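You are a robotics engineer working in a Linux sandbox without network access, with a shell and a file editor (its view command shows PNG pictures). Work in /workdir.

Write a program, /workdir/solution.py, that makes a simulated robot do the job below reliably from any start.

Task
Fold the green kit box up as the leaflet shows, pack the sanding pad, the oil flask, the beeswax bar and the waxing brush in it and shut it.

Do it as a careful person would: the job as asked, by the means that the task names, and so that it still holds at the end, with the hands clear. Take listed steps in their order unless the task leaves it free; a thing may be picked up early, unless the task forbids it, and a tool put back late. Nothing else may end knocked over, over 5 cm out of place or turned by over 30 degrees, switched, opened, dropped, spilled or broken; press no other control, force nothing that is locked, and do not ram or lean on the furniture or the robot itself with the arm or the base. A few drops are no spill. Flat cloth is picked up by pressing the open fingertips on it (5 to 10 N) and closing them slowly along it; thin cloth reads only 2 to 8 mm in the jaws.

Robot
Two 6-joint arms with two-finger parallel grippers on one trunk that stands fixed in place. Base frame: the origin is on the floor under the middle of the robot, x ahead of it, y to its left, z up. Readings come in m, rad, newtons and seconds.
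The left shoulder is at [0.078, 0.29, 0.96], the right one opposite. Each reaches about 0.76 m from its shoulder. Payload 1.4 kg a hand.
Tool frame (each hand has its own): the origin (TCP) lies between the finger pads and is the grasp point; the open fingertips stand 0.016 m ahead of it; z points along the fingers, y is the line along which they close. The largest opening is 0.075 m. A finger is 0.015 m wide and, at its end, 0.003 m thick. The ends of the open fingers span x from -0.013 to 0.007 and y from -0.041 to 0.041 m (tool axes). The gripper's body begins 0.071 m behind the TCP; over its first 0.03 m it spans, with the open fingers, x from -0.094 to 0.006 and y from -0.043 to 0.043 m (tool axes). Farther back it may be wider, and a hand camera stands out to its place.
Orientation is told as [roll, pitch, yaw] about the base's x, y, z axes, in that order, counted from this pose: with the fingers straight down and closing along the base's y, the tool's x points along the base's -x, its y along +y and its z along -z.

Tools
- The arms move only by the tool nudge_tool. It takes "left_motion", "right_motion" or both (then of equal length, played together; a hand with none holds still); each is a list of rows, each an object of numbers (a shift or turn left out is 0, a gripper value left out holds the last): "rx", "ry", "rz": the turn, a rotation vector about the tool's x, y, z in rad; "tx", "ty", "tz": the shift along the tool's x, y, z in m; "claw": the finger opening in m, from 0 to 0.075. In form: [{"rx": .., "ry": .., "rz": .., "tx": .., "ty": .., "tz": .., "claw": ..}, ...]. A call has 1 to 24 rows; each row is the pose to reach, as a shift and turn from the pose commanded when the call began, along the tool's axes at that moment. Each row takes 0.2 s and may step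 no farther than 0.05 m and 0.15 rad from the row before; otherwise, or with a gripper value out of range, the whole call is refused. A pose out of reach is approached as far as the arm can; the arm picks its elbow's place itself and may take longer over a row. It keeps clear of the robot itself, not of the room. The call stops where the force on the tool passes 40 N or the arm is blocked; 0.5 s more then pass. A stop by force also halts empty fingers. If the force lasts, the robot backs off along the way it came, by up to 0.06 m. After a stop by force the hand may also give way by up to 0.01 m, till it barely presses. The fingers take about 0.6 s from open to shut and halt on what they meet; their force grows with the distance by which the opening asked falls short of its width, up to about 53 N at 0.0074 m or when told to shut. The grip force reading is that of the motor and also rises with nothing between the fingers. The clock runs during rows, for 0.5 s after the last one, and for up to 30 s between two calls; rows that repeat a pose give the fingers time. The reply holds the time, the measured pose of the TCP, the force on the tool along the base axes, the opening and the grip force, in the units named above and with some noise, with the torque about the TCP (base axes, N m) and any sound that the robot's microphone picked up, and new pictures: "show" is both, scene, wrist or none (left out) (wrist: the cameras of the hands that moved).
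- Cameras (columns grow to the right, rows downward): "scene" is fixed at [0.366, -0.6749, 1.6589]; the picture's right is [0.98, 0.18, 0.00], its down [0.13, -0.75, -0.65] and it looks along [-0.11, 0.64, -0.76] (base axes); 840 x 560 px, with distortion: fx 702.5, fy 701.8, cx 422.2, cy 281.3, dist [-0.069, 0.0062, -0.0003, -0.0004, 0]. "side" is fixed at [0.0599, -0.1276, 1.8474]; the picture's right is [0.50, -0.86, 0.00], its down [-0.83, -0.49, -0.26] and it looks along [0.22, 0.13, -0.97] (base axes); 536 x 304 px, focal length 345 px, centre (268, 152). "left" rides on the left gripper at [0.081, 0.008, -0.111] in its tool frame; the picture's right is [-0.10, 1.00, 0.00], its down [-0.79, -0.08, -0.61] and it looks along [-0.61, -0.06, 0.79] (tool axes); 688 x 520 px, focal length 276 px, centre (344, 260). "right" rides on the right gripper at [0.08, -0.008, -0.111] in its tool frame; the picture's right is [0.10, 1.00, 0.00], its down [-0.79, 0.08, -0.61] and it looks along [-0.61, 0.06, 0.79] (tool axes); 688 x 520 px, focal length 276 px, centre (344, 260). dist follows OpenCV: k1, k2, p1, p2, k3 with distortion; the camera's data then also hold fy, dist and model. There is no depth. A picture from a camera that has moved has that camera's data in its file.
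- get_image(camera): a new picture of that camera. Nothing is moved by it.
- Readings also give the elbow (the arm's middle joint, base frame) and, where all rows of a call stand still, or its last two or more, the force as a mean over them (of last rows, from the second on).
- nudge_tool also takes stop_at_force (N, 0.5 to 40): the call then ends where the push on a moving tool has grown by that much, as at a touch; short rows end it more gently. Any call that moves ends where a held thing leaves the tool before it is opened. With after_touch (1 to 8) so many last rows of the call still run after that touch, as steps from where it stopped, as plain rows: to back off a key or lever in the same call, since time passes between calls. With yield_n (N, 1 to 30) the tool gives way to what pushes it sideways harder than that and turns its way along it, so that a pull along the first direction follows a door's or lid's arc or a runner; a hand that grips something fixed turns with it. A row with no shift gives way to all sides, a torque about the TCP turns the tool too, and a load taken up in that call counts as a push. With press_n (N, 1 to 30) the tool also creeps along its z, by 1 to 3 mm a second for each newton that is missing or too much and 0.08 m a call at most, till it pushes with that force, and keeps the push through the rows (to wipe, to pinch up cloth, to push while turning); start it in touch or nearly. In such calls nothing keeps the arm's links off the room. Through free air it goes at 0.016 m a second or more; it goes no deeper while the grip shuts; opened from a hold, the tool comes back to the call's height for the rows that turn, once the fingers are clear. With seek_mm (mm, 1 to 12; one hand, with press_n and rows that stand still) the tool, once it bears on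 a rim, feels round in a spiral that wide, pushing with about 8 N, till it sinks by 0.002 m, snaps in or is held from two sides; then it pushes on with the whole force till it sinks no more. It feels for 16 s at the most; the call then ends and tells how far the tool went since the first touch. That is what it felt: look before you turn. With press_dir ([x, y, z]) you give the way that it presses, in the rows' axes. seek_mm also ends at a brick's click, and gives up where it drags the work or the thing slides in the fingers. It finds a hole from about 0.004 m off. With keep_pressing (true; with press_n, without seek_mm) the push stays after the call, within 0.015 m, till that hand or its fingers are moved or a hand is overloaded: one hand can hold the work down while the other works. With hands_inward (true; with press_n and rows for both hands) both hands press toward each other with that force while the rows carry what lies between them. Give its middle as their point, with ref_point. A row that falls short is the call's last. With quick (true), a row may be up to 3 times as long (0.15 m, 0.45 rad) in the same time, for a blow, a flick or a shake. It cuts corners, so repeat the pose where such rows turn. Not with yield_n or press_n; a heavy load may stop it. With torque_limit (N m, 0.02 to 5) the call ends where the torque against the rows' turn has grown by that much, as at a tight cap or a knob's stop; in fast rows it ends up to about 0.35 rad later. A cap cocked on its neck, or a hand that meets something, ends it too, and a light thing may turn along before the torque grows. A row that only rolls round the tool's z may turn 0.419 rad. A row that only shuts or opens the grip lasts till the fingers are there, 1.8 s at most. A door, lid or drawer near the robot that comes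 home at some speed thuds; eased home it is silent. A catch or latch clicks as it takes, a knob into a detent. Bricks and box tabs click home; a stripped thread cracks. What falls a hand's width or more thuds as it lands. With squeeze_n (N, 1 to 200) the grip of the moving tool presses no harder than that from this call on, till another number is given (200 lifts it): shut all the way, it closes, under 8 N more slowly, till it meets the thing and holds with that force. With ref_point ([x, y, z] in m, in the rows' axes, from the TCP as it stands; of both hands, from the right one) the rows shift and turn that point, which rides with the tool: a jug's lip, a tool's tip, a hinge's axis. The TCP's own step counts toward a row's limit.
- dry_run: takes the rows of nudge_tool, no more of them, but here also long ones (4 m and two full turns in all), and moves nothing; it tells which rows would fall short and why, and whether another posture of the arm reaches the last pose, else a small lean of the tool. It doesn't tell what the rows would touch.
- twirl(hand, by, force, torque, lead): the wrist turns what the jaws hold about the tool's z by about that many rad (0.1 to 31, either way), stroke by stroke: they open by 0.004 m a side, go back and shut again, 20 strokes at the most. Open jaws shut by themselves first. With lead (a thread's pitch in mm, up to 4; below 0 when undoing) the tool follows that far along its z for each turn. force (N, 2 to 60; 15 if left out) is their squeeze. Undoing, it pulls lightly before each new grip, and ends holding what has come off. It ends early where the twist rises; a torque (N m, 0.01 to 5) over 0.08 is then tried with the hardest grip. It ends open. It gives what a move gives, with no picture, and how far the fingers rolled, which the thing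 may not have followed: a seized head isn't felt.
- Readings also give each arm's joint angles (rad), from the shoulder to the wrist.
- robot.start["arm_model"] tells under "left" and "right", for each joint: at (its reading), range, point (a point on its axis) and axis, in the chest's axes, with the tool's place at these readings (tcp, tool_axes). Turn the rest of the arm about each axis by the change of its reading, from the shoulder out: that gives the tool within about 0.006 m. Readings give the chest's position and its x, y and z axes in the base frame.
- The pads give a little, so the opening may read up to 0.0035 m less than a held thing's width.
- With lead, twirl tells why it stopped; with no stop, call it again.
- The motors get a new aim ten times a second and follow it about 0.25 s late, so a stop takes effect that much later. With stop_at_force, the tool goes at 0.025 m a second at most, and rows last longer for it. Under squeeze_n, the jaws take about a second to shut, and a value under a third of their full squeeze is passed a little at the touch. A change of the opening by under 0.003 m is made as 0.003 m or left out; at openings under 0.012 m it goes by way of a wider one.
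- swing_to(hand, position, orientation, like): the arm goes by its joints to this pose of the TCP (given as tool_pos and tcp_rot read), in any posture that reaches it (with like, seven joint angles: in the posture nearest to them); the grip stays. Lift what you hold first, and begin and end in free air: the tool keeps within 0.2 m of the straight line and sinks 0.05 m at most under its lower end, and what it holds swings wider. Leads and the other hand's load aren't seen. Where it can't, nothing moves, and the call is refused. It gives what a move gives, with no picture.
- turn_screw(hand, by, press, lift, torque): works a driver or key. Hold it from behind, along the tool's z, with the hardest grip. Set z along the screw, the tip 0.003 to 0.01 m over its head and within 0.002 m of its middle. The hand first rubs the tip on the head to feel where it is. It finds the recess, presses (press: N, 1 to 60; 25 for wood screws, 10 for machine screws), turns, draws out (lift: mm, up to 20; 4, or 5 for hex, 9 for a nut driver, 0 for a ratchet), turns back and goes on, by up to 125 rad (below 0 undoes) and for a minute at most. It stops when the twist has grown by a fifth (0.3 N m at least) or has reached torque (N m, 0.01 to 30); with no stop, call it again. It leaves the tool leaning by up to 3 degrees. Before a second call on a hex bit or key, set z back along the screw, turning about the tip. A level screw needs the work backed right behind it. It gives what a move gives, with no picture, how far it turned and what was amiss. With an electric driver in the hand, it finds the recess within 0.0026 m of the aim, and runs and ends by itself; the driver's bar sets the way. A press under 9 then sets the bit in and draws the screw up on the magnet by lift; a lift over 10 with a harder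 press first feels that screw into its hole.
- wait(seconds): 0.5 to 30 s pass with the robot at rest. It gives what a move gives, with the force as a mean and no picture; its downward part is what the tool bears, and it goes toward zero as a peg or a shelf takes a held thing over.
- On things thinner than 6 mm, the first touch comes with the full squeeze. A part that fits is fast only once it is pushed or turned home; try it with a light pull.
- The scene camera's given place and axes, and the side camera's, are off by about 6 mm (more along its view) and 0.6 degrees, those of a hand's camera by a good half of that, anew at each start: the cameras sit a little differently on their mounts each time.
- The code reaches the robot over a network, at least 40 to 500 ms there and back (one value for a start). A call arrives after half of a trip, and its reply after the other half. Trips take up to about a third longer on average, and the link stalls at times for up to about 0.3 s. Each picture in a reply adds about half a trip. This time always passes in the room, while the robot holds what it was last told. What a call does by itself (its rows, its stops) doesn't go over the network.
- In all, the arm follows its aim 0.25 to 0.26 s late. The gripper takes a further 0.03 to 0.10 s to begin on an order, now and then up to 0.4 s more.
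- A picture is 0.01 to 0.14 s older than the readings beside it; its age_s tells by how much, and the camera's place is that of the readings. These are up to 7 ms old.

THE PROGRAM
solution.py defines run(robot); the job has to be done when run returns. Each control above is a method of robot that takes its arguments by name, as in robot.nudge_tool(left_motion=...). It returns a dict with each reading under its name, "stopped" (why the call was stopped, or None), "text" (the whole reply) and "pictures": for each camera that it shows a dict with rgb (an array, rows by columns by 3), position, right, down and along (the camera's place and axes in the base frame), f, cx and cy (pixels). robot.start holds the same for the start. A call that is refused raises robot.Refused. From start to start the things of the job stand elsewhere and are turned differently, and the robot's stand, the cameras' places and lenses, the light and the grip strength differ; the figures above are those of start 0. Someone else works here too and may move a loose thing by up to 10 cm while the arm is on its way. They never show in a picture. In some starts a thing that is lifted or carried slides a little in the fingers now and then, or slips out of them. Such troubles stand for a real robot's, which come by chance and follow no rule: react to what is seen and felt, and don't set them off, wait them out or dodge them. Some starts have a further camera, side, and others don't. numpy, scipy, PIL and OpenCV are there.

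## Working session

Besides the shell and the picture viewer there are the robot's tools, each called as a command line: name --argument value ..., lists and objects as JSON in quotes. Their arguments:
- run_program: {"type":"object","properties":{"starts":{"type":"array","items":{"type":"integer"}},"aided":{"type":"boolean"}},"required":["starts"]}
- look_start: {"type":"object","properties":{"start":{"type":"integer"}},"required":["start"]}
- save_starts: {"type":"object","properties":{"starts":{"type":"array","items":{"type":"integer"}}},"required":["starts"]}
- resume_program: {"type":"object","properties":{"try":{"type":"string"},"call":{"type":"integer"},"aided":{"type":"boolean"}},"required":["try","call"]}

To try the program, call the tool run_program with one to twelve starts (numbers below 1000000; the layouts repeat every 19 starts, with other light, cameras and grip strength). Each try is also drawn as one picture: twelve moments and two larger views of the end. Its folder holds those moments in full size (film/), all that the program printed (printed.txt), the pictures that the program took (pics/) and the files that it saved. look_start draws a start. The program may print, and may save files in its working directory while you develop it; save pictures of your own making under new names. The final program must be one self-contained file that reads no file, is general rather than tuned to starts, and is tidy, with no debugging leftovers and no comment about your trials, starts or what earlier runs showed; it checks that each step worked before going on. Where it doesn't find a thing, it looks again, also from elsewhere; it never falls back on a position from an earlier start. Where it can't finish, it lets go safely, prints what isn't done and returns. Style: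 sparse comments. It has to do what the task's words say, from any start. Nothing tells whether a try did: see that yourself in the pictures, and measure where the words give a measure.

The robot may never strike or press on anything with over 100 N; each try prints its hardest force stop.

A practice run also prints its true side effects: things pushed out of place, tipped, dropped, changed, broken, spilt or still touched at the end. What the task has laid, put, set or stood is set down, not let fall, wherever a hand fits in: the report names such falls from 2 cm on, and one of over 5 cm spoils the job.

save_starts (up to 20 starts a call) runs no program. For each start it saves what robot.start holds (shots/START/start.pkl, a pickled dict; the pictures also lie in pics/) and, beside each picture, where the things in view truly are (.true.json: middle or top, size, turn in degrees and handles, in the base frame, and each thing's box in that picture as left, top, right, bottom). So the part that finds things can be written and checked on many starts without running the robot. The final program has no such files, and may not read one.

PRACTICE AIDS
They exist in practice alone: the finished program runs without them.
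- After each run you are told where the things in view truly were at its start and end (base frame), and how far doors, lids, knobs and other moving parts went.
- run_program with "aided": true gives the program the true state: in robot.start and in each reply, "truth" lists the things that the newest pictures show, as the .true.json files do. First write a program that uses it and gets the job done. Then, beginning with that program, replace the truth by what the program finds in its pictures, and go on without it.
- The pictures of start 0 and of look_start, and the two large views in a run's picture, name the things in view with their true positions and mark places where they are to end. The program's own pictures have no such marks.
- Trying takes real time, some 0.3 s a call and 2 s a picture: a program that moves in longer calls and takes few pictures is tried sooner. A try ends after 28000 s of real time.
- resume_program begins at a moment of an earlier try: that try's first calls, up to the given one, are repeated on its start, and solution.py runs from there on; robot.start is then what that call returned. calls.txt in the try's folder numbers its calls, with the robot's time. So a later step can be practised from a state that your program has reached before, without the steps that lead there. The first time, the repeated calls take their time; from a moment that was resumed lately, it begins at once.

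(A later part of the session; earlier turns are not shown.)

run_program --starts '[2,3,5,6,9,12,14,17]' --aided true

```text
start 2: the program ran to its end; ended at 680 s after 438 calls; force stops 0; side effects: care box is still touched; picture: runs/042_start2/film.png
truly, at the start (base frame, m): green kit box middle [0.373, 0.142, 0.741], turned 163.0 degrees; sanding pad middle [0.223, -0.193, 0.749], turned -21.0 degrees; green kit box inside top [0.372, 0.141, 0.743], turned 163.0 degrees; oil flask middle [0.319, -0.263, 0.749], turned -15.0 degrees; beeswax bar middle [0.652, -0.262, 0.749], turned -147.0 degrees; waxing brush middle [0.446, -0.191, 0.749], turned -17.0 degrees; green kit box right back ear middle [0.231, 0.081, 0.741], turned to 0.0 degrees (shut 90.0, open 0.0); green kit box back wall middle [0.343, 0.046, 0.741], turned to -0.0 degrees (shut 90.0, open 0.0); green kit box right lid wing middle [0.212, -0.017, 0.741], turned to 0.0 degrees (shut 90.0, open 0.0); green kit box lid flap middle [0.288, -0.132, 0.741], turned to 0.0 degrees (shut 90.0, open 0.0); green kit box lid middle [0.315, -0.045, 0.741], turned to 0.0 degrees (shut 90.0, open 0.0); green kit box right side middle [0.26, 0.177, 0.741], turned to -0.0 degrees (shut 90.0, open 0.0); green kit box left lid wing middle [0.417, -0.08, 0.741], turned to 0.0 degrees (shut 90.0, open 0.0); green kit box left back ear middle [0.456, 0.012, 0.741], turned to 0.0 degrees (shut 90.0, open 0.0); green kit box left side middle [0.486, 0.108, 0.741], turned to -0.0 degrees (shut 90.0, open 0.0); green kit box right front ear middle [0.289, 0.272, 0.741], turned to -0.0 degrees (shut 90.0, open 0.0)
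truly, at the end (base frame, m): green kit box middle [0.374, 0.144, 0.741], turned 163.0 degrees; sanding pad middle [0.223, -0.193, 0.749], turned -21.0 degrees; green kit box inside top [0.373, 0.143, 0.743], turned 163.0 degrees; oil flask middle [0.319, -0.263, 0.749], turned -15.0 degrees; beeswax bar middle [0.652, -0.262, 0.749], turned -147.0 degrees; waxing brush middle [0.446, -0.191, 0.749], turned -17.0 degrees; green kit box left back ear middle [0.413, 0.058, 0.768], turned to 88.8 degrees (shut 90.0, open 0.0); green kit box right back ear middle [0.294, 0.093, 0.767], turned to 88.5 degrees (shut 90.0, open 0.0); green kit box back wall middle [0.345, 0.048, 0.741], turned to 0.2 degrees (shut 90.0, open 0.0); green kit box right side middle [0.287, 0.17, 0.768], turned to 91.4 degrees (shut 90.0, open 0.0); green kit box inner wall middle [0.393, 0.209, 0.769], turned to 91.8 degrees (shut 90.0, open 0.0); green kit box front wall middle [0.395, 0.215, 0.768], turned to 89.5 degrees (shut 90.0, open 0.0); green kit box wall top middle [0.394, 0.212, 0.795], turned to 87.4 degrees (shut 90.0, open 0.0); green kit box left side middle [0.461, 0.118, 0.768], turned to 90.5 degrees (shut 90.0, open 0.0); green kit box right front ear middle [0.335, 0.23, 0.767], turned to 89.6 degrees (shut 90.0, open 0.0); green kit box left lid wing middle [0.419, -0.077, 0.742], turned to -0.0 degrees (shut 90.0, open 0.0)
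truly, parts that move: green kit box right back ear turns from 90 (shut) to 0 (open) degrees: 0 at the start, -73.4 to 160.3 on the way, 88.5 at the end; green kit box back wall turns from 90 (shut) to 0 (open) degrees: -0 at the start, -0 to 2.2 on the way, 0.2 at the end; green kit box right lid wing turns from 90 (shut) to 0 (open) degrees: 0 at the start, 0 to 0 on the way, -0 at the end; green kit box lid flap turns from 90 (shut) to 0 (open) degrees: 0 at the start, 0 to 0.1 on the way, 0.1 at the end; green kit box lid turns from 90 (shut) to 0 (open) degrees: 0 at the start, -0.3 to 0 on the way, -0.2 at the end; green kit box right side turns from 90 (shut) to 0 (open) degrees: -0 at the start, -0 to 159.7 on the way, 91.4 at the end; green kit box left lid wing turns from 90 (shut) to 0 (open) degrees: 0 at the start, 0 to 0 on the way, -0 at the end; green kit box left back ear turns from 90 (shut) to 0 (open) degrees: 0 at the start, -8.5 to 161.5 on the way, 88.8 at the end

start 3: the program ran to its end; ended at 610 s after 409 calls; force stops 0; side effects: care box is still touched; picture: runs/042_start3/film.png
truly, at the start (base frame, m): green kit box middle [0.442, 0.1, 0.741], turned 171.0 degrees; sanding pad middle [0.408, -0.318, 0.749], turned -165.0 degrees; green kit box inside top [0.442, 0.098, 0.743], turned 171.0 degrees; oil flask middle [0.565, -0.262, 0.749], turned -95.0 degrees; beeswax bar middle [0.713, -0.293, 0.749], turned -4.0 degrees; waxing brush middle [0.376, -0.245, 0.749], turned -156.0 degrees; green kit box right side middle [0.325, 0.119, 0.741], turned to -0.0 degrees (shut 90.0, open 0.0); green kit box right back ear middle [0.309, 0.021, 0.741], turned to 0.0 degrees (shut 90.0, open 0.0); green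 kit box lid flap middle [0.395, -0.183, 0.741], turned to 0.0 degrees (shut 90.0, open 0.0); green kit box back wall middle [0.426, 0.001, 0.741], turned to -0.0 degrees (shut 90.0, open 0.0); green kit box right front ear middle [0.342, 0.218, 0.741], turned to -0.0 degrees (shut 90.0, open 0.0); green kit box right lid wing middle [0.304, -0.079, 0.741], turned to 0.0 degrees (shut 90.0, open 0.0); green kit box lid middle [0.41, -0.094, 0.741], turned to 0.0 degrees (shut 90.0, open 0.0); green kit box front wall middle [0.459, 0.199, 0.741], turned to -0.0 degrees (shut 90.0, open 0.0); green kit box wall top middle [0.463, 0.229, 0.741], turned to -0.0 degrees (shut 90.0, open 0.0); green kit box left lid wing middle [0.515, -0.114, 0.741], turned to 0.0 degrees (shut 90.0, open 0.0)
truly, at the end (base frame, m): green kit box middle [0.453, 0.109, 0.741], turned 177.0 degrees; sanding pad middle [0.408, -0.318, 0.749], turned -165.0 degrees; green kit box inside top [0.453, 0.107, 0.743], turned 177.0 degrees; oil flask middle [0.565, -0.262, 0.749], turned -95.0 degrees; beeswax bar middle [0.713, -0.293, 0.749], turned -4.0 degrees; waxing brush middle [0.376, -0.245, 0.749], turned -156.0 degrees; green kit box inner wall middle [0.457, 0.176, 0.769], turned to 93.2 degrees (shut 90.0, open 0.0); green kit box front wall middle [0.457, 0.183, 0.768], turned to 89.5 degrees (shut 90.0, open 0.0); green kit box wall top middle [0.457, 0.179, 0.795], turned to 86.0 degrees (shut 90.0, open 0.0); green kit box left back ear middle [0.511, 0.033, 0.767], turned to 87.2 degrees (shut 90.0, open 0.0); green kit box left front ear middle [0.518, 0.176, 0.767], turned to 89.6 degrees (shut 90.0, open 0.0); green kit box right side middle [0.362, 0.113, 0.768], turned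 to 90.1 degrees (shut 90.0, open 0.0); green kit box left side middle [0.544, 0.104, 0.768], turned to 91.4 degrees (shut 90.0, open 0.0); green kit box back wall middle [0.448, 0.008, 0.741], turned to 0.0 degrees (shut 90.0, open 0.0); green kit box right back ear middle [0.387, 0.039, 0.768], turned to 86.7 degrees (shut 90.0, open 0.0); green kit box left lid wing middle [0.55, -0.096, 0.742], turned to 0.0 degrees (shut 90.0, open 0.0)
truly, parts that move: green kit box right side turns from 90 (shut) to 0 (open) degrees: -0 at the start, -0 to 145.7 on the way, 90.1 at the end; green kit box right back ear turns from 90 (shut) to 0 (open) degrees: 0 at the start, -24.9 to 158.3 on the way, 86.7 at the end; green kit box lid flap turns from 90 (shut) to 0 (open) degrees: 0 at the start, 0 to 0 on the way, 0 at the end; green kit box back wall turns from 90 (shut) to 0 (open) degrees: -0 at the start, -0 to 0.2 on the way, 0 at the end; green kit box right front ear turns from 90 (shut) to 0 (open) degrees: -0 at the start, -24.9 to 157.3 on the way, 89.6 at the end; green kit box right lid wing turns from 90 (shut) to 0 (open) degrees: 0 at the start, 0 to 0 on the way, 0 at the end; green kit box lid turns from 90 (shut) to 0 (open) degrees: 0 at the start, -0.2 to 0 on the way, -0 at the end; green kit box front wall turns from 90 (shut) to 0 (open) degrees: -0 at the start, -0.1 to 92.7 on the way, 89.5 at the end

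start 5: the program ran to its end; ended at 424 s after 255 calls; force stops 0; side effects: none; picture: runs/042_start5/film.png
truly, at the start (base frame, m): green kit box middle [0.353, 0.142, 0.741], turned -154.0 degrees; sanding pad middle [0.322, -0.219, 0.749], turned -75.0 degrees; green kit box inside top [0.353, 0.14, 0.743], turned -154.0 degrees; oil flask middle [0.504, -0.224, 0.749], turned 3.0 degrees; beeswax bar middle [0.629, -0.2, 0.749], turned 66.0 degrees; waxing brush middle [0.276, -0.141, 0.749], turned -10.0 degrees; green kit box back wall middle [0.397, 0.052, 0.741], turned to -0.0 degrees (shut 90.0, open 0.0); green kit box right side middle [0.247, 0.09, 0.741], turned to -0.0 degrees (shut 90.0, open 0.0); green kit box right back ear middle [0.291, 0.0, 0.741], turned to 0.0 degrees (shut 90.0, open 0.0); green kit box right lid wing middle [0.345, -0.084, 0.741], turned to 0.0 degrees (shut 90.0, open 0.0); green kit box front wall middle [0.308, 0.232, 0.741], turned to -0.0 degrees (shut 90.0, open 0.0); green kit box right front ear middle [0.203, 0.18, 0.741], turned to -0.0 degrees (shut 90.0, open 0.0); green kit box lid flap middle [0.479, -0.116, 0.741], turned to 0.0 degrees (shut 90.0, open 0.0); green kit box lid middle [0.439, -0.034, 0.741], turned to -0.0 degrees (shut 90.0, open 0.0); green kit box left side middle [0.459, 0.194, 0.741], turned to 0.0 degrees (shut 90.0, open 0.0); green kit box wall top middle [0.295, 0.259, 0.741], turned to -0.0 degrees (shut 90.0, open 0.0)
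truly, at the end (base frame, m): green kit box middle [0.403, 0.143, 0.741], turned -160.0 degrees; sanding pad middle [0.322, -0.219, 0.749], turned -75.0 degrees; green kit box inside top [0.403, 0.141, 0.743], turned -160.0 degrees; oil flask middle [0.504, -0.224, 0.749], turned 3.0 degrees; beeswax bar middle [0.629, -0.2, 0.749], turned 66.0 degrees; waxing brush middle [0.276, -0.141, 0.749], turned -10.0 degrees; green kit box inner wall middle [0.348, 0.293, 0.742], turned to 0.9 degrees (shut 90.0, open 0.0); green kit box wall top middle [0.358, 0.266, 0.742], turned to 0.8 degrees (shut 90.0, open 0.0); green kit box front wall middle [0.368, 0.238, 0.741], turned to -0.0 degrees (shut 90.0, open 0.0); green kit box right front ear middle [0.279, 0.205, 0.768], turned to 1.2 degrees (shut 90.0, open 0.0); green kit box left front ear middle [0.468, 0.272, 0.766], turned to -17.6 degrees (shut 90.0, open 0.0); duster middle [0.377, 0.521, 0.759], its own corners [[0.352, 0.558, 0.741], [0.337, 0.469, 0.741], [0.408, 0.507, 0.741], [0.473, 0.557, 0.748]], 21% lying open; green kit box right side middle [0.313, 0.11, 0.768], turned to 81.3 degrees (shut 90.0, open 0.0); green kit box left side middle [0.494, 0.176, 0.768], turned to 77.8 degrees (shut 90.0, open 0.0); green kit box right lid wing middle [0.37, -0.081, 0.742], turned to 0.0 degrees (shut 90.0, open 0.0); green kit box lid flap middle [0.501, -0.127, 0.742], turned to 0.0 degrees (shut 90.0, open 0.0)
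truly, parts that move: green kit box back wall turns from 90 (shut) to 0 (open) degrees: -0 at the start, -0 to 1.7 on the way, 0 at the end; green kit box right side turns from 90 (shut) to 0 (open) degrees: -0 at the start, -0 to 143.8 on the way, 81.3 at the end; green kit box right back ear turns from 90 (shut) to 0 (open) degrees: 0 at the start, -19.9 to 0.1 on the way, -4 at the end; green kit box right lid wing turns from 90 (shut) to 0 (open) degrees: 0 at the start, 0 to 0 on the way, 0 at the end; green kit box front wall turns from 90 (shut) to 0 (open) degrees: -0 at the start, -3.7 to 0.1 on the way, -0 at the end; green kit box right front ear turns from 90 (shut) to 0 (open) degrees: -0 at the start, -20 to 11.8 on the way, 1.2 at the end; green kit box lid flap turns from 90 (shut) to 0 (open) degrees: 0 at the start, 0 to 0 on the way, 0 at the end; green kit box lid turns from 90 (shut) to 0 (open) degrees: -0 at the start, -0.2 to -0 on the way, -0.1 at the end
TROUBLE could not fold the right front ear

start 6: the program ran to its end; ended at 408 s after 282 calls; force stops 0; side effects: care box is still touched; picture: runs/042_start6/film.png
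truly, at the start (base frame, m): green kit box middle [0.44, 0.203, 0.741], turned 144.0 degrees; sanding pad middle [0.43, -0.247, 0.749], turned 2.0 degrees; green kit box inside top [0.439, 0.201, 0.743], turned 144.0 degrees; oil flask middle [0.571, -0.108, 0.749], turned -18.0 degrees; beeswax bar middle [0.403, -0.154, 0.749], turned -118.0 degrees; waxing brush middle [0.322, -0.165, 0.749], turned -4.0 degrees; green kit box right back ear middle [0.286, 0.19, 0.741], turned to 0.0 degrees (shut 90.0, open 0.0); green kit box right lid wing middle [0.237, 0.103, 0.741], turned to 0.0 degrees (shut 90.0, open 0.0); green kit box back wall middle [0.382, 0.121, 0.741], turned to -0.0 degrees (shut 90.0, open 0.0); green kit box lid middle [0.326, 0.043, 0.741], turned to -0.0 degrees (shut 90.0, open 0.0); green kit box right side middle [0.344, 0.272, 0.741], turned to 0.0 degrees (shut 90.0, open 0.0); green kit box lid flap middle [0.273, -0.031, 0.741], turned to 0.0 degrees (shut 90.0, open 0.0); green kit box left back ear middle [0.478, 0.053, 0.741], turned to 0.0 degrees (shut 90.0, open 0.0); green kit box left lid wing middle [0.411, -0.022, 0.741], turned to 0.0 degrees (shut 90.0, open 0.0); green kit box right front ear middle [0.403, 0.353, 0.741], turned to -0.0 degrees (shut 90.0, open 0.0); green kit box left side middle [0.536, 0.134, 0.741], turned to -0.0 degrees (shut 90.0, open 0.0)
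truly, at the end (base frame, m): green kit box middle [0.44, 0.199, 0.741], turned 144.0 degrees; sanding pad middle [0.43, -0.247, 0.749], turned 2.0 degrees; green kit box inside top [0.439, 0.198, 0.743], turned 144.0 degrees; oil flask middle [0.571, -0.108, 0.749], turned -18.0 degrees; beeswax bar middle [0.403, -0.154, 0.749], turned -118.0 degrees; waxing brush middle [0.322, -0.165, 0.749], turned -4.0 degrees; green kit box back wall middle [0.381, 0.118, 0.741], turned to 0.2 degrees (shut 90.0, open 0.0); green kit box right side middle [0.345, 0.268, 0.747], turned to 12.6 degrees (shut 90.0, open 0.0); green kit box left back ear middle [0.461, 0.06, 0.767], turned to -6.0 degrees (shut 90.0, open 0.0); green kit box left side middle [0.517, 0.143, 0.768], turned to 81.0 degrees (shut 90.0, open 0.0); green kit box right back ear middle [0.286, 0.187, 0.747], turned to 0.1 degrees (shut 90.0, open 0.0); green kit box lid middle [0.324, 0.04, 0.742], turned to -0.1 degrees (shut 90.0, open 0.0); green kit box front wall middle [0.499, 0.281, 0.742], turned to 0.2 degrees (shut 90.0, open 0.0); green kit box right front ear middle [0.404, 0.349, 0.747], turned to -0.0 degrees (shut 90.0, open 0.0); green kit box left lid wing middle [0.409, -0.025, 0.742], turned to -0.0 degrees (shut 90.0, open 0.0); green kit box left front ear middle [0.579, 0.221, 0.767], turned to -7.8 degrees (shut 90.0, open 0.0)
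truly, parts that move: green kit box right back ear turns from 90 (shut) to 0 (open) degrees: 0 at the start, 0 to 0.1 on the way, 0.1 at the end; green kit box right lid wing turns from 90 (shut) to 0 (open) degrees: 0 at the start, 0 to 0 on the way, 0 at the end; green kit box back wall turns from 90 (shut) to 0 (open) degrees: -0 at the start, -0 to 0.2 on the way, 0.2 at the end; green kit box lid turns from 90 (shut) to 0 (open) degrees: -0 at the start, -0.1 to -0 on the way, -0.1 at the end; green kit box right side turns from 90 (shut) to 0 (open) degrees: 0 at the start, 0 to 32.8 on the way, 12.6 at the end; green kit box lid flap turns from 90 (shut) to 0 (open) degrees: 0 at the start, 0 to 0 on the way, 0 at the end; green kit box left back ear turns from 90 (shut) to 0 (open) degrees: 0 at the start, -23.1 to 0.1 on the way, -6 at the end; green kit box left lid wing turns from 90 (shut) to 0 (open) degrees: 0 at the start, 0 to 0 on the way, -0 at the end
TROUBLE could not fold the right side

start 9: the program ran to its end; ended at 703 s after 431 calls; force stops 1, the hardest at 40 N; side effects: care box is still touched; picture: runs/042_start9/film.png
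truly, at the start (base frame, m): green kit box middle [0.392, 0.052, 0.741], turned -176.0 degrees; sanding pad middle [0.306, -0.353, 0.749], turned 162.0 degrees; green kit box inside top [0.392, 0.051, 0.743], turned -176.0 degrees; oil flask middle [0.409, -0.303, 0.749], turned 18.0 degrees; beeswax bar middle [0.517, -0.34, 0.749], turned 102.0 degrees; waxing brush middle [0.247, -0.269, 0.749], turned -41.0 degrees; green kit box right side middle [0.274, 0.043, 0.741], turned to -0.0 degrees (shut 90.0, open 0.0); green kit box right back ear middle [0.282, -0.057, 0.741], turned to 0.0 degrees (shut 90.0, open 0.0); green kit box right front ear middle [0.267, 0.143, 0.741], turned to -0.0 degrees (shut 90.0, open 0.0); green kit box back wall middle [0.4, -0.048, 0.741], turned to -0.0 degrees (shut 90.0, open 0.0); green kit box right lid wing middle [0.301, -0.155, 0.741], turned to 0.0 degrees (shut 90.0, open 0.0); green kit box lid flap middle [0.414, -0.234, 0.741], turned to 0.0 degrees (shut 90.0, open 0.0); green kit box front wall middle [0.384, 0.153, 0.741], turned to -0.0 degrees (shut 90.0, open 0.0); green kit box lid middle [0.407, -0.143, 0.741], turned to 0.0 degrees (shut 90.0, open 0.0); green kit box wall top middle [0.382, 0.183, 0.741], turned to -0.0 degrees (shut 90.0, open 0.0); green kit box inner wall middle [0.38, 0.212, 0.741], turned to -0.0 degrees (shut 90.0, open 0.0)
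truly, at the end (base frame, m): green kit box middle [0.403, 0.063, 0.741], turned -179.0 degrees; sanding pad middle [0.306, -0.353, 0.749], turned 162.0 degrees; green kit box inside top [0.403, 0.061, 0.743], turned -179.0 degrees; oil flask middle [0.409, -0.303, 0.749], turned 18.0 degrees; beeswax bar middle [0.517, -0.34, 0.749], turned 102.0 degrees; waxing brush middle [0.247, -0.269, 0.749], turned -41.0 degrees; green kit box back wall middle [0.406, -0.038, 0.742], turned to 0.2 degrees (shut 90.0, open 0.0); green kit box right side middle [0.308, 0.061, 0.768], turned to 80.9 degrees (shut 90.0, open 0.0); green kit box left side middle [0.499, 0.065, 0.768], turned to 80.7 degrees (shut 90.0, open 0.0); green kit box right back ear middle [0.31, -0.039, 0.768], turned to -0.9 degrees (shut 90.0, open 0.0); green kit box left back ear middle [0.502, -0.035, 0.768], turned to -0.6 degrees (shut 90.0, open 0.0); green kit box front wall middle [0.401, 0.153, 0.763], turned to 52.7 degrees (shut 90.0, open 0.0); green kit box right front ear middle [0.335, 0.134, 0.772], turned to 86.5 degrees (shut 90.0, open 0.0); green kit box left front ear middle [0.469, 0.137, 0.772], turned to 86.7 degrees (shut 90.0, open 0.0); green kit box inner wall middle [0.401, 0.15, 0.805], turned to 72.1 degrees (shut 90.0, open 0.0); green kit box wall top middle [0.401, 0.17, 0.787], turned to 20.6 degrees (shut 90.0, open 0.0)
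truly, parts that move: green kit box right side turns from 90 (shut) to 0 (open) degrees: -0 at the start, -0 to 138.7 on the way, 80.9 at the end; green kit box right back ear turns from 90 (shut) to 0 (open) degrees: 0 at the start, -8.2 to 0.1 on the way, -0.9 at the end; green kit box right front ear turns from 90 (shut) to 0 (open) degrees: -0 at the start, -8.3 to 156.3 on the way, 86.5 at the end; green kit box back wall turns from 90 (shut) to 0 (open) degrees: -0 at the start, -0 to 0.6 on the way, 0.2 at the end; green kit box right lid wing turns from 90 (shut) to 0 (open) degrees: 0 at the start, 0 to 0 on the way, 0 at the end; green kit box lid flap turns from 90 (shut) to 0 (open) degrees: 0 at the start, 0 to 0 on the way, 0 at the end; green kit box front wall turns from 90 (shut) to 0 (open) degrees: -0 at the start, -1.6 to 91.6 on the way, 52.7 at the end; green kit box lid turns from 90 (shut) to 0 (open) degrees: 0 at the start, -0.3 to 0 on the way, -0 at the end
TROUBLE could not fold the front wall

start 12: the program ran to its end; ended at 565 s after 439 calls; force stops 0; side effects: care box is still touched; picture: runs/042_start12/film.png
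truly, at the start (base frame, m): green kit box middle [0.417, 0.144, 0.741], turned 175.0 degrees; sanding pad middle [0.405, -0.269, 0.749], turned 57.0 degrees; green kit box inside top [0.417, 0.142, 0.743], turned 175.0 degrees; oil flask middle [0.307, -0.324, 0.749], turned 175.0 degrees; beeswax bar middle [0.564, -0.27, 0.749], turned 62.0 degrees; waxing brush middle [0.255, -0.159, 0.749], turned -23.0 degrees; green kit box lid flap middle [0.391, -0.142, 0.741], turned to 0.0 degrees (shut 90.0, open 0.0); green kit box right back ear middle [0.291, 0.055, 0.741], turned to 0.0 degrees (shut 90.0, open 0.0); green kit box right side middle [0.3, 0.155, 0.741], turned to -0.0 degrees (shut 90.0, open 0.0); green kit box right lid wing middle [0.292, -0.045, 0.741], turned to 0.0 degrees (shut 90.0, open 0.0); green kit box lid middle [0.399, -0.052, 0.741], turned to 0.0 degrees (shut 90.0, open 0.0); green kit box back wall middle [0.408, 0.044, 0.741], turned to -0.0 degrees (shut 90.0, open 0.0); green kit box right front ear middle [0.309, 0.254, 0.741], turned to -0.0 degrees (shut 90.0, open 0.0); green kit box left lid wing middle [0.506, -0.065, 0.741], turned to 0.0 degrees (shut 90.0, open 0.0); green kit box front wall middle [0.427, 0.244, 0.741], turned to -0.0 degrees (shut 90.0, open 0.0); green kit box wall top middle [0.429, 0.274, 0.741], turned to -0.0 degrees (shut 90.0, open 0.0)
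truly, at the end (base frame, m): green kit box middle [0.419, 0.146, 0.741], turned 174.0 degrees; sanding pad middle [0.405, -0.269, 0.749], turned 57.0 degrees; green kit box inside top [0.419, 0.144, 0.743], turned 174.0 degrees; oil flask middle [0.307, -0.324, 0.749], turned 175.0 degrees; beeswax bar middle [0.564, -0.27, 0.749], turned 62.0 degrees; waxing brush middle [0.255, -0.159, 0.749], turned -23.0 degrees; green kit box inner wall middle [0.426, 0.213, 0.769], turned to 91.3 degrees (shut 90.0, open 0.0); green kit box front wall middle [0.427, 0.22, 0.768], turned to 89.5 degrees (shut 90.0, open 0.0); green kit box wall top middle [0.426, 0.216, 0.795], turned to 87.9 degrees (shut 90.0, open 0.0); green kit box left back ear middle [0.474, 0.068, 0.767], turned to 87.1 degrees (shut 90.0, open 0.0); green kit box right front ear middle [0.365, 0.222, 0.768], turned to 89.6 degrees (shut 90.0, open 0.0); green kit box left front ear middle [0.488, 0.21, 0.767], turned to 89.6 degrees (shut 90.0, open 0.0); green kit box right side middle [0.329, 0.155, 0.768], turned to 90.6 degrees (shut 90.0, open 0.0); green kit box back wall middle [0.409, 0.045, 0.742], turned to 0.1 degrees (shut 90.0, open 0.0); green kit box left side middle [0.51, 0.137, 0.768], turned to 91.3 degrees (shut 90.0, open 0.0); green kit box right back ear middle [0.351, 0.079, 0.768], turned to 85.8 degrees (shut 90.0, open 0.0)
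truly, parts that move: green kit box lid flap turns from 90 (shut) to 0 (open) degrees: 0 at the start, 0 to 0 on the way, 0 at the end; green kit box right back ear turns from 90 (shut) to 0 (open) degrees: 0 at the start, -34.7 to 160 on the way, 85.8 at the end; green kit box right side turns from 90 (shut) to 0 (open) degrees: -0 at the start, -0 to 149 on the way, 90.6 at the end; green kit box right lid wing turns from 90 (shut) to 0 (open) degrees: 0 at the start, 0 to 0 on the way, -0 at the end; green kit box lid turns from 90 (shut) to 0 (open) degrees: 0 at the start, -0.2 to 0 on the way, -0.1 at the end; green kit box back wall turns from 90 (shut) to 0 (open) degrees: -0 at the start, -0 to 0.2 on the way, 0.1 at the end; green kit box right front ear turns from 90 (shut) to 0 (open) degrees: -0 at the start, -34.8 to 156 on the way, 89.6 at the end; green kit box left lid wing turns from 90 (shut) to 0 (open) degrees: 0 at the start, 0 to 0 on the way, -0 at the end

start 14: the program ran to its end; ended at 709 s after 403 calls; force stops 0; side effects: care box is still touched; picture: runs/042_start14/film.png
truly, at the start (base frame, m): green kit box middle [0.389, 0.133, 0.741], turned -178.0 degrees; sanding pad middle [0.551, -0.244, 0.749], turned -70.0 degrees; green kit box inside top [0.39, 0.132, 0.743], turned -178.0 degrees; oil flask middle [0.466, -0.258, 0.749], turned -137.0 degrees; beeswax bar middle [0.347, -0.259, 0.749], turned -166.0 degrees; waxing brush middle [0.252, -0.252, 0.749], turned -46.0 degrees; green kit box right back ear middle [0.276, 0.028, 0.741], turned to 0.0 degrees (shut 90.0, open 0.0); green kit box right side middle [0.271, 0.128, 0.741], turned to -0.0 degrees (shut 90.0, open 0.0); green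 kit box right lid wing middle [0.291, -0.071, 0.741], turned to 0.0 degrees (shut 90.0, open 0.0); green kit box back wall middle [0.394, 0.033, 0.741], turned to -0.0 degrees (shut 90.0, open 0.0); green kit box lid middle [0.398, -0.063, 0.741], turned to 0.0 degrees (shut 90.0, open 0.0); green kit box right front ear middle [0.267, 0.228, 0.741], turned to -0.0 degrees (shut 90.0, open 0.0); green kit box front wall middle [0.385, 0.234, 0.741], turned to -0.0 degrees (shut 90.0, open 0.0); green kit box lid flap middle [0.401, -0.154, 0.741], turned to 0.0 degrees (shut 90.0, open 0.0); green kit box left back ear middle [0.511, 0.038, 0.741], turned to 0.0 degrees (shut 90.0, open 0.0); green kit box left lid wing middle [0.505, -0.062, 0.741], turned to 0.0 degrees (shut 90.0, open 0.0)
truly, at the end (base frame, m): green kit box middle [0.397, 0.131, 0.741], turned -178.0 degrees; sanding pad middle [0.551, -0.244, 0.749], turned -70.0 degrees; green kit box inside top [0.397, 0.129, 0.743], turned -178.0 degrees; oil flask middle [0.466, -0.258, 0.749], turned -137.0 degrees; beeswax bar middle [0.347, -0.259, 0.749], turned -166.0 degrees; waxing brush middle [0.252, -0.252, 0.749], turned -46.0 degrees; green kit box inner wall middle [0.391, 0.291, 0.743], turned to -1.2 degrees (shut 90.0, open 0.0); green kit box wall top middle [0.392, 0.261, 0.742], turned to 3.5 degrees (shut 90.0, open 0.0); green kit box front wall middle [0.393, 0.231, 0.741], turned to -0.0 degrees (shut 90.0, open 0.0); green kit box back wall middle [0.401, 0.03, 0.741], turned to 0.1 degrees (shut 90.0, open 0.0); green kit box right side middle [0.301, 0.127, 0.768], turned to 80.2 degrees (shut 90.0, open 0.0); green kit box left front ear middle [0.459, 0.205, 0.77], turned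 to 87.6 degrees (shut 90.0, open 0.0); green kit box right front ear middle [0.327, 0.2, 0.773], turned to 87.1 degrees (shut 90.0, open 0.0); green kit box left side middle [0.491, 0.135, 0.768], turned to 85.2 degrees (shut 90.0, open 0.0); green kit box right back ear middle [0.304, 0.027, 0.767], turned to -3.6 degrees (shut 90.0, open 0.0); green kit box left back ear middle [0.503, 0.036, 0.767], turned to -16.4 degrees (shut 90.0, open 0.0)
truly, parts that move: green kit box right back ear turns from 90 (shut) to 0 (open) degrees: 0 at the start, -16.7 to 0.1 on the way, -3.6 at the end; green kit box right side turns from 90 (shut) to 0 (open) degrees: -0 at the start, -0 to 142.6 on the way, 80.2 at the end; green kit box right lid wing turns from 90 (shut) to 0 (open) degrees: 0 at the start, 0 to 0 on the way, 0 at the end; green kit box back wall turns from 90 (shut) to 0 (open) degrees: -0 at the start, -0 to 1.3 on the way, 0.1 at the end; green kit box lid turns from 90 (shut) to 0 (open) degrees: 0 at the start, -0.1 to 0 on the way, -0.1 at the end; green kit box right front ear turns from 90 (shut) to 0 (open) degrees: -0 at the start, -16.7 to 158.7 on the way, 87.1 at the end; green kit box front wall turns from 90 (shut) to 0 (open) degrees: -0 at the start, -4.6 to 0.1 on the way, -0 at the end; green kit box lid flap turns from 90 (shut) to 0 (open) degrees: 0 at the start, 0 to 0 on the way, 0 at the end
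TROUBLE could not lift the inner wall

start 17: the program ran to its end; ended at 925 s after 543 calls; force stops 1, the hardest at 40 N; side effects: care box is still touched; picture: runs/042_start17/film.png
truly, at the start (base frame, m): green kit box middle [0.462, 0.049, 0.741], turned -7.0 degrees; sanding pad middle [0.49, -0.223, 0.749], turned 42.0 degrees; green kit box inside top [0.462, 0.051, 0.743], turned -7.0 degrees; oil flask middle [0.62, -0.249, 0.749], turned 171.0 degrees; beeswax bar middle [0.394, -0.246, 0.749], turned -167.0 degrees; waxing brush middle [0.358, -0.162, 0.749], turned 48.0 degrees; green kit box left side middle [0.345, 0.063, 0.741], turned to -0.0 degrees (shut 90.0, open 0.0); green kit box left front ear middle [0.333, -0.036, 0.741], turned to -0.0 degrees (shut 90.0, open 0.0); green kit box left back ear middle [0.357, 0.163, 0.741], turned to 0.0 degrees (shut 90.0, open 0.0); green kit box inner wall middle [0.443, -0.11, 0.741], turned to -0.0 degrees (shut 90.0, open 0.0); green kit box front wall middle [0.45, -0.051, 0.741], turned to -0.0 degrees (shut 90.0, open 0.0); green kit box wall top middle [0.446, -0.081, 0.741], turned to -0.0 degrees (shut 90.0, open 0.0); green kit box back wall middle [0.474, 0.149, 0.741], turned to -0.0 degrees (shut 90.0, open 0.0); green kit box left lid wing middle [0.38, 0.26, 0.741], turned to 0.0 degrees (shut 90.0, open 0.0); green kit box lid middle [0.486, 0.244, 0.741], turned to 0.0 degrees (shut 90.0, open 0.0); green kit box right side middle [0.579, 0.035, 0.741], turned to -0.0 degrees (shut 90.0, open 0.0)
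truly, at the end (base frame, m): green kit box middle [0.44, 0.079, 0.741], turned -22.0 degrees; sanding pad middle [0.49, -0.223, 0.749], turned 42.0 degrees; green kit box inside top [0.441, 0.08, 0.743], turned -22.0 degrees; oil flask middle [0.62, -0.249, 0.749], turned 171.0 degrees; beeswax bar middle [0.394, -0.246, 0.749], turned -167.0 degrees; waxing brush middle [0.358, -0.162, 0.749], turned 48.0 degrees; green kit box inner wall middle [0.38, -0.07, 0.742], turned to -0.2 degrees (shut 90.0, open 0.0); green kit box wall top middle [0.391, -0.042, 0.742], turned to 0.7 degrees (shut 90.0, open 0.0); green kit box front wall middle [0.402, -0.015, 0.741], turned to -0.0 degrees (shut 90.0, open 0.0); green kit box back wall middle [0.478, 0.172, 0.742], turned to 0.2 degrees (shut 90.0, open 0.0); green kit box left side middle [0.352, 0.114, 0.768], turned to 83.4 degrees (shut 90.0, open 0.0); green kit box left front ear middle [0.352, 0.035, 0.771], turned to 84.1 degrees (shut 90.0, open 0.0); green kit box right front ear middle [0.477, -0.013, 0.774], turned to 87.9 degrees (shut 90.0, open 0.0); green kit box right side middle [0.53, 0.042, 0.768], turned to 77.8 degrees (shut 90.0, open 0.0); green kit box right back ear middle [0.568, 0.135, 0.767], turned to -0.9 degrees (shut 90.0, open 0.0); green kit box left back ear middle [0.374, 0.209, 0.766], turned to -31.5 degrees (shut 90.0, open 0.0)
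truly, parts that move: green kit box left side turns from 90 (shut) to 0 (open) degrees: -0 at the start, -0 to 155.1 on the way, 83.4 at the end; green kit box left front ear turns from 90 (shut) to 0 (open) degrees: -0 at the start, -74.7 to 158.2 on the way, 84.1 at the end; green kit box left back ear turns from 90 (shut) to 0 (open) degrees: 0 at the start, -56.4 to 0.2 on the way, -31.5 at the end; green kit box inner wall turns from 90 (shut) to 0 (open) degrees: -0 at the start, -0.6 to 14.9 on the way, -0.2 at the end; green kit box front wall turns from 90 (shut) to 0 (open) degrees: -0 at the start, -6.7 to 0.3 on the way, -0 at the end; green kit box wall top turns from 90 (shut) to 0 (open) degrees: -0 at the start, -0 to 14.2 on the way, 0.7 at the end; green kit box back wall turns from 90 (shut) to 0 (open) degrees: -0 at the start, -0 to 1.9 on the way, 0.2 at the end; green kit box left lid wing turns from 90 (shut) to 0 (open) degrees: 0 at the start, 0 to 0 on the way, 0 at the end
TROUBLE could not lift the inner wall
```

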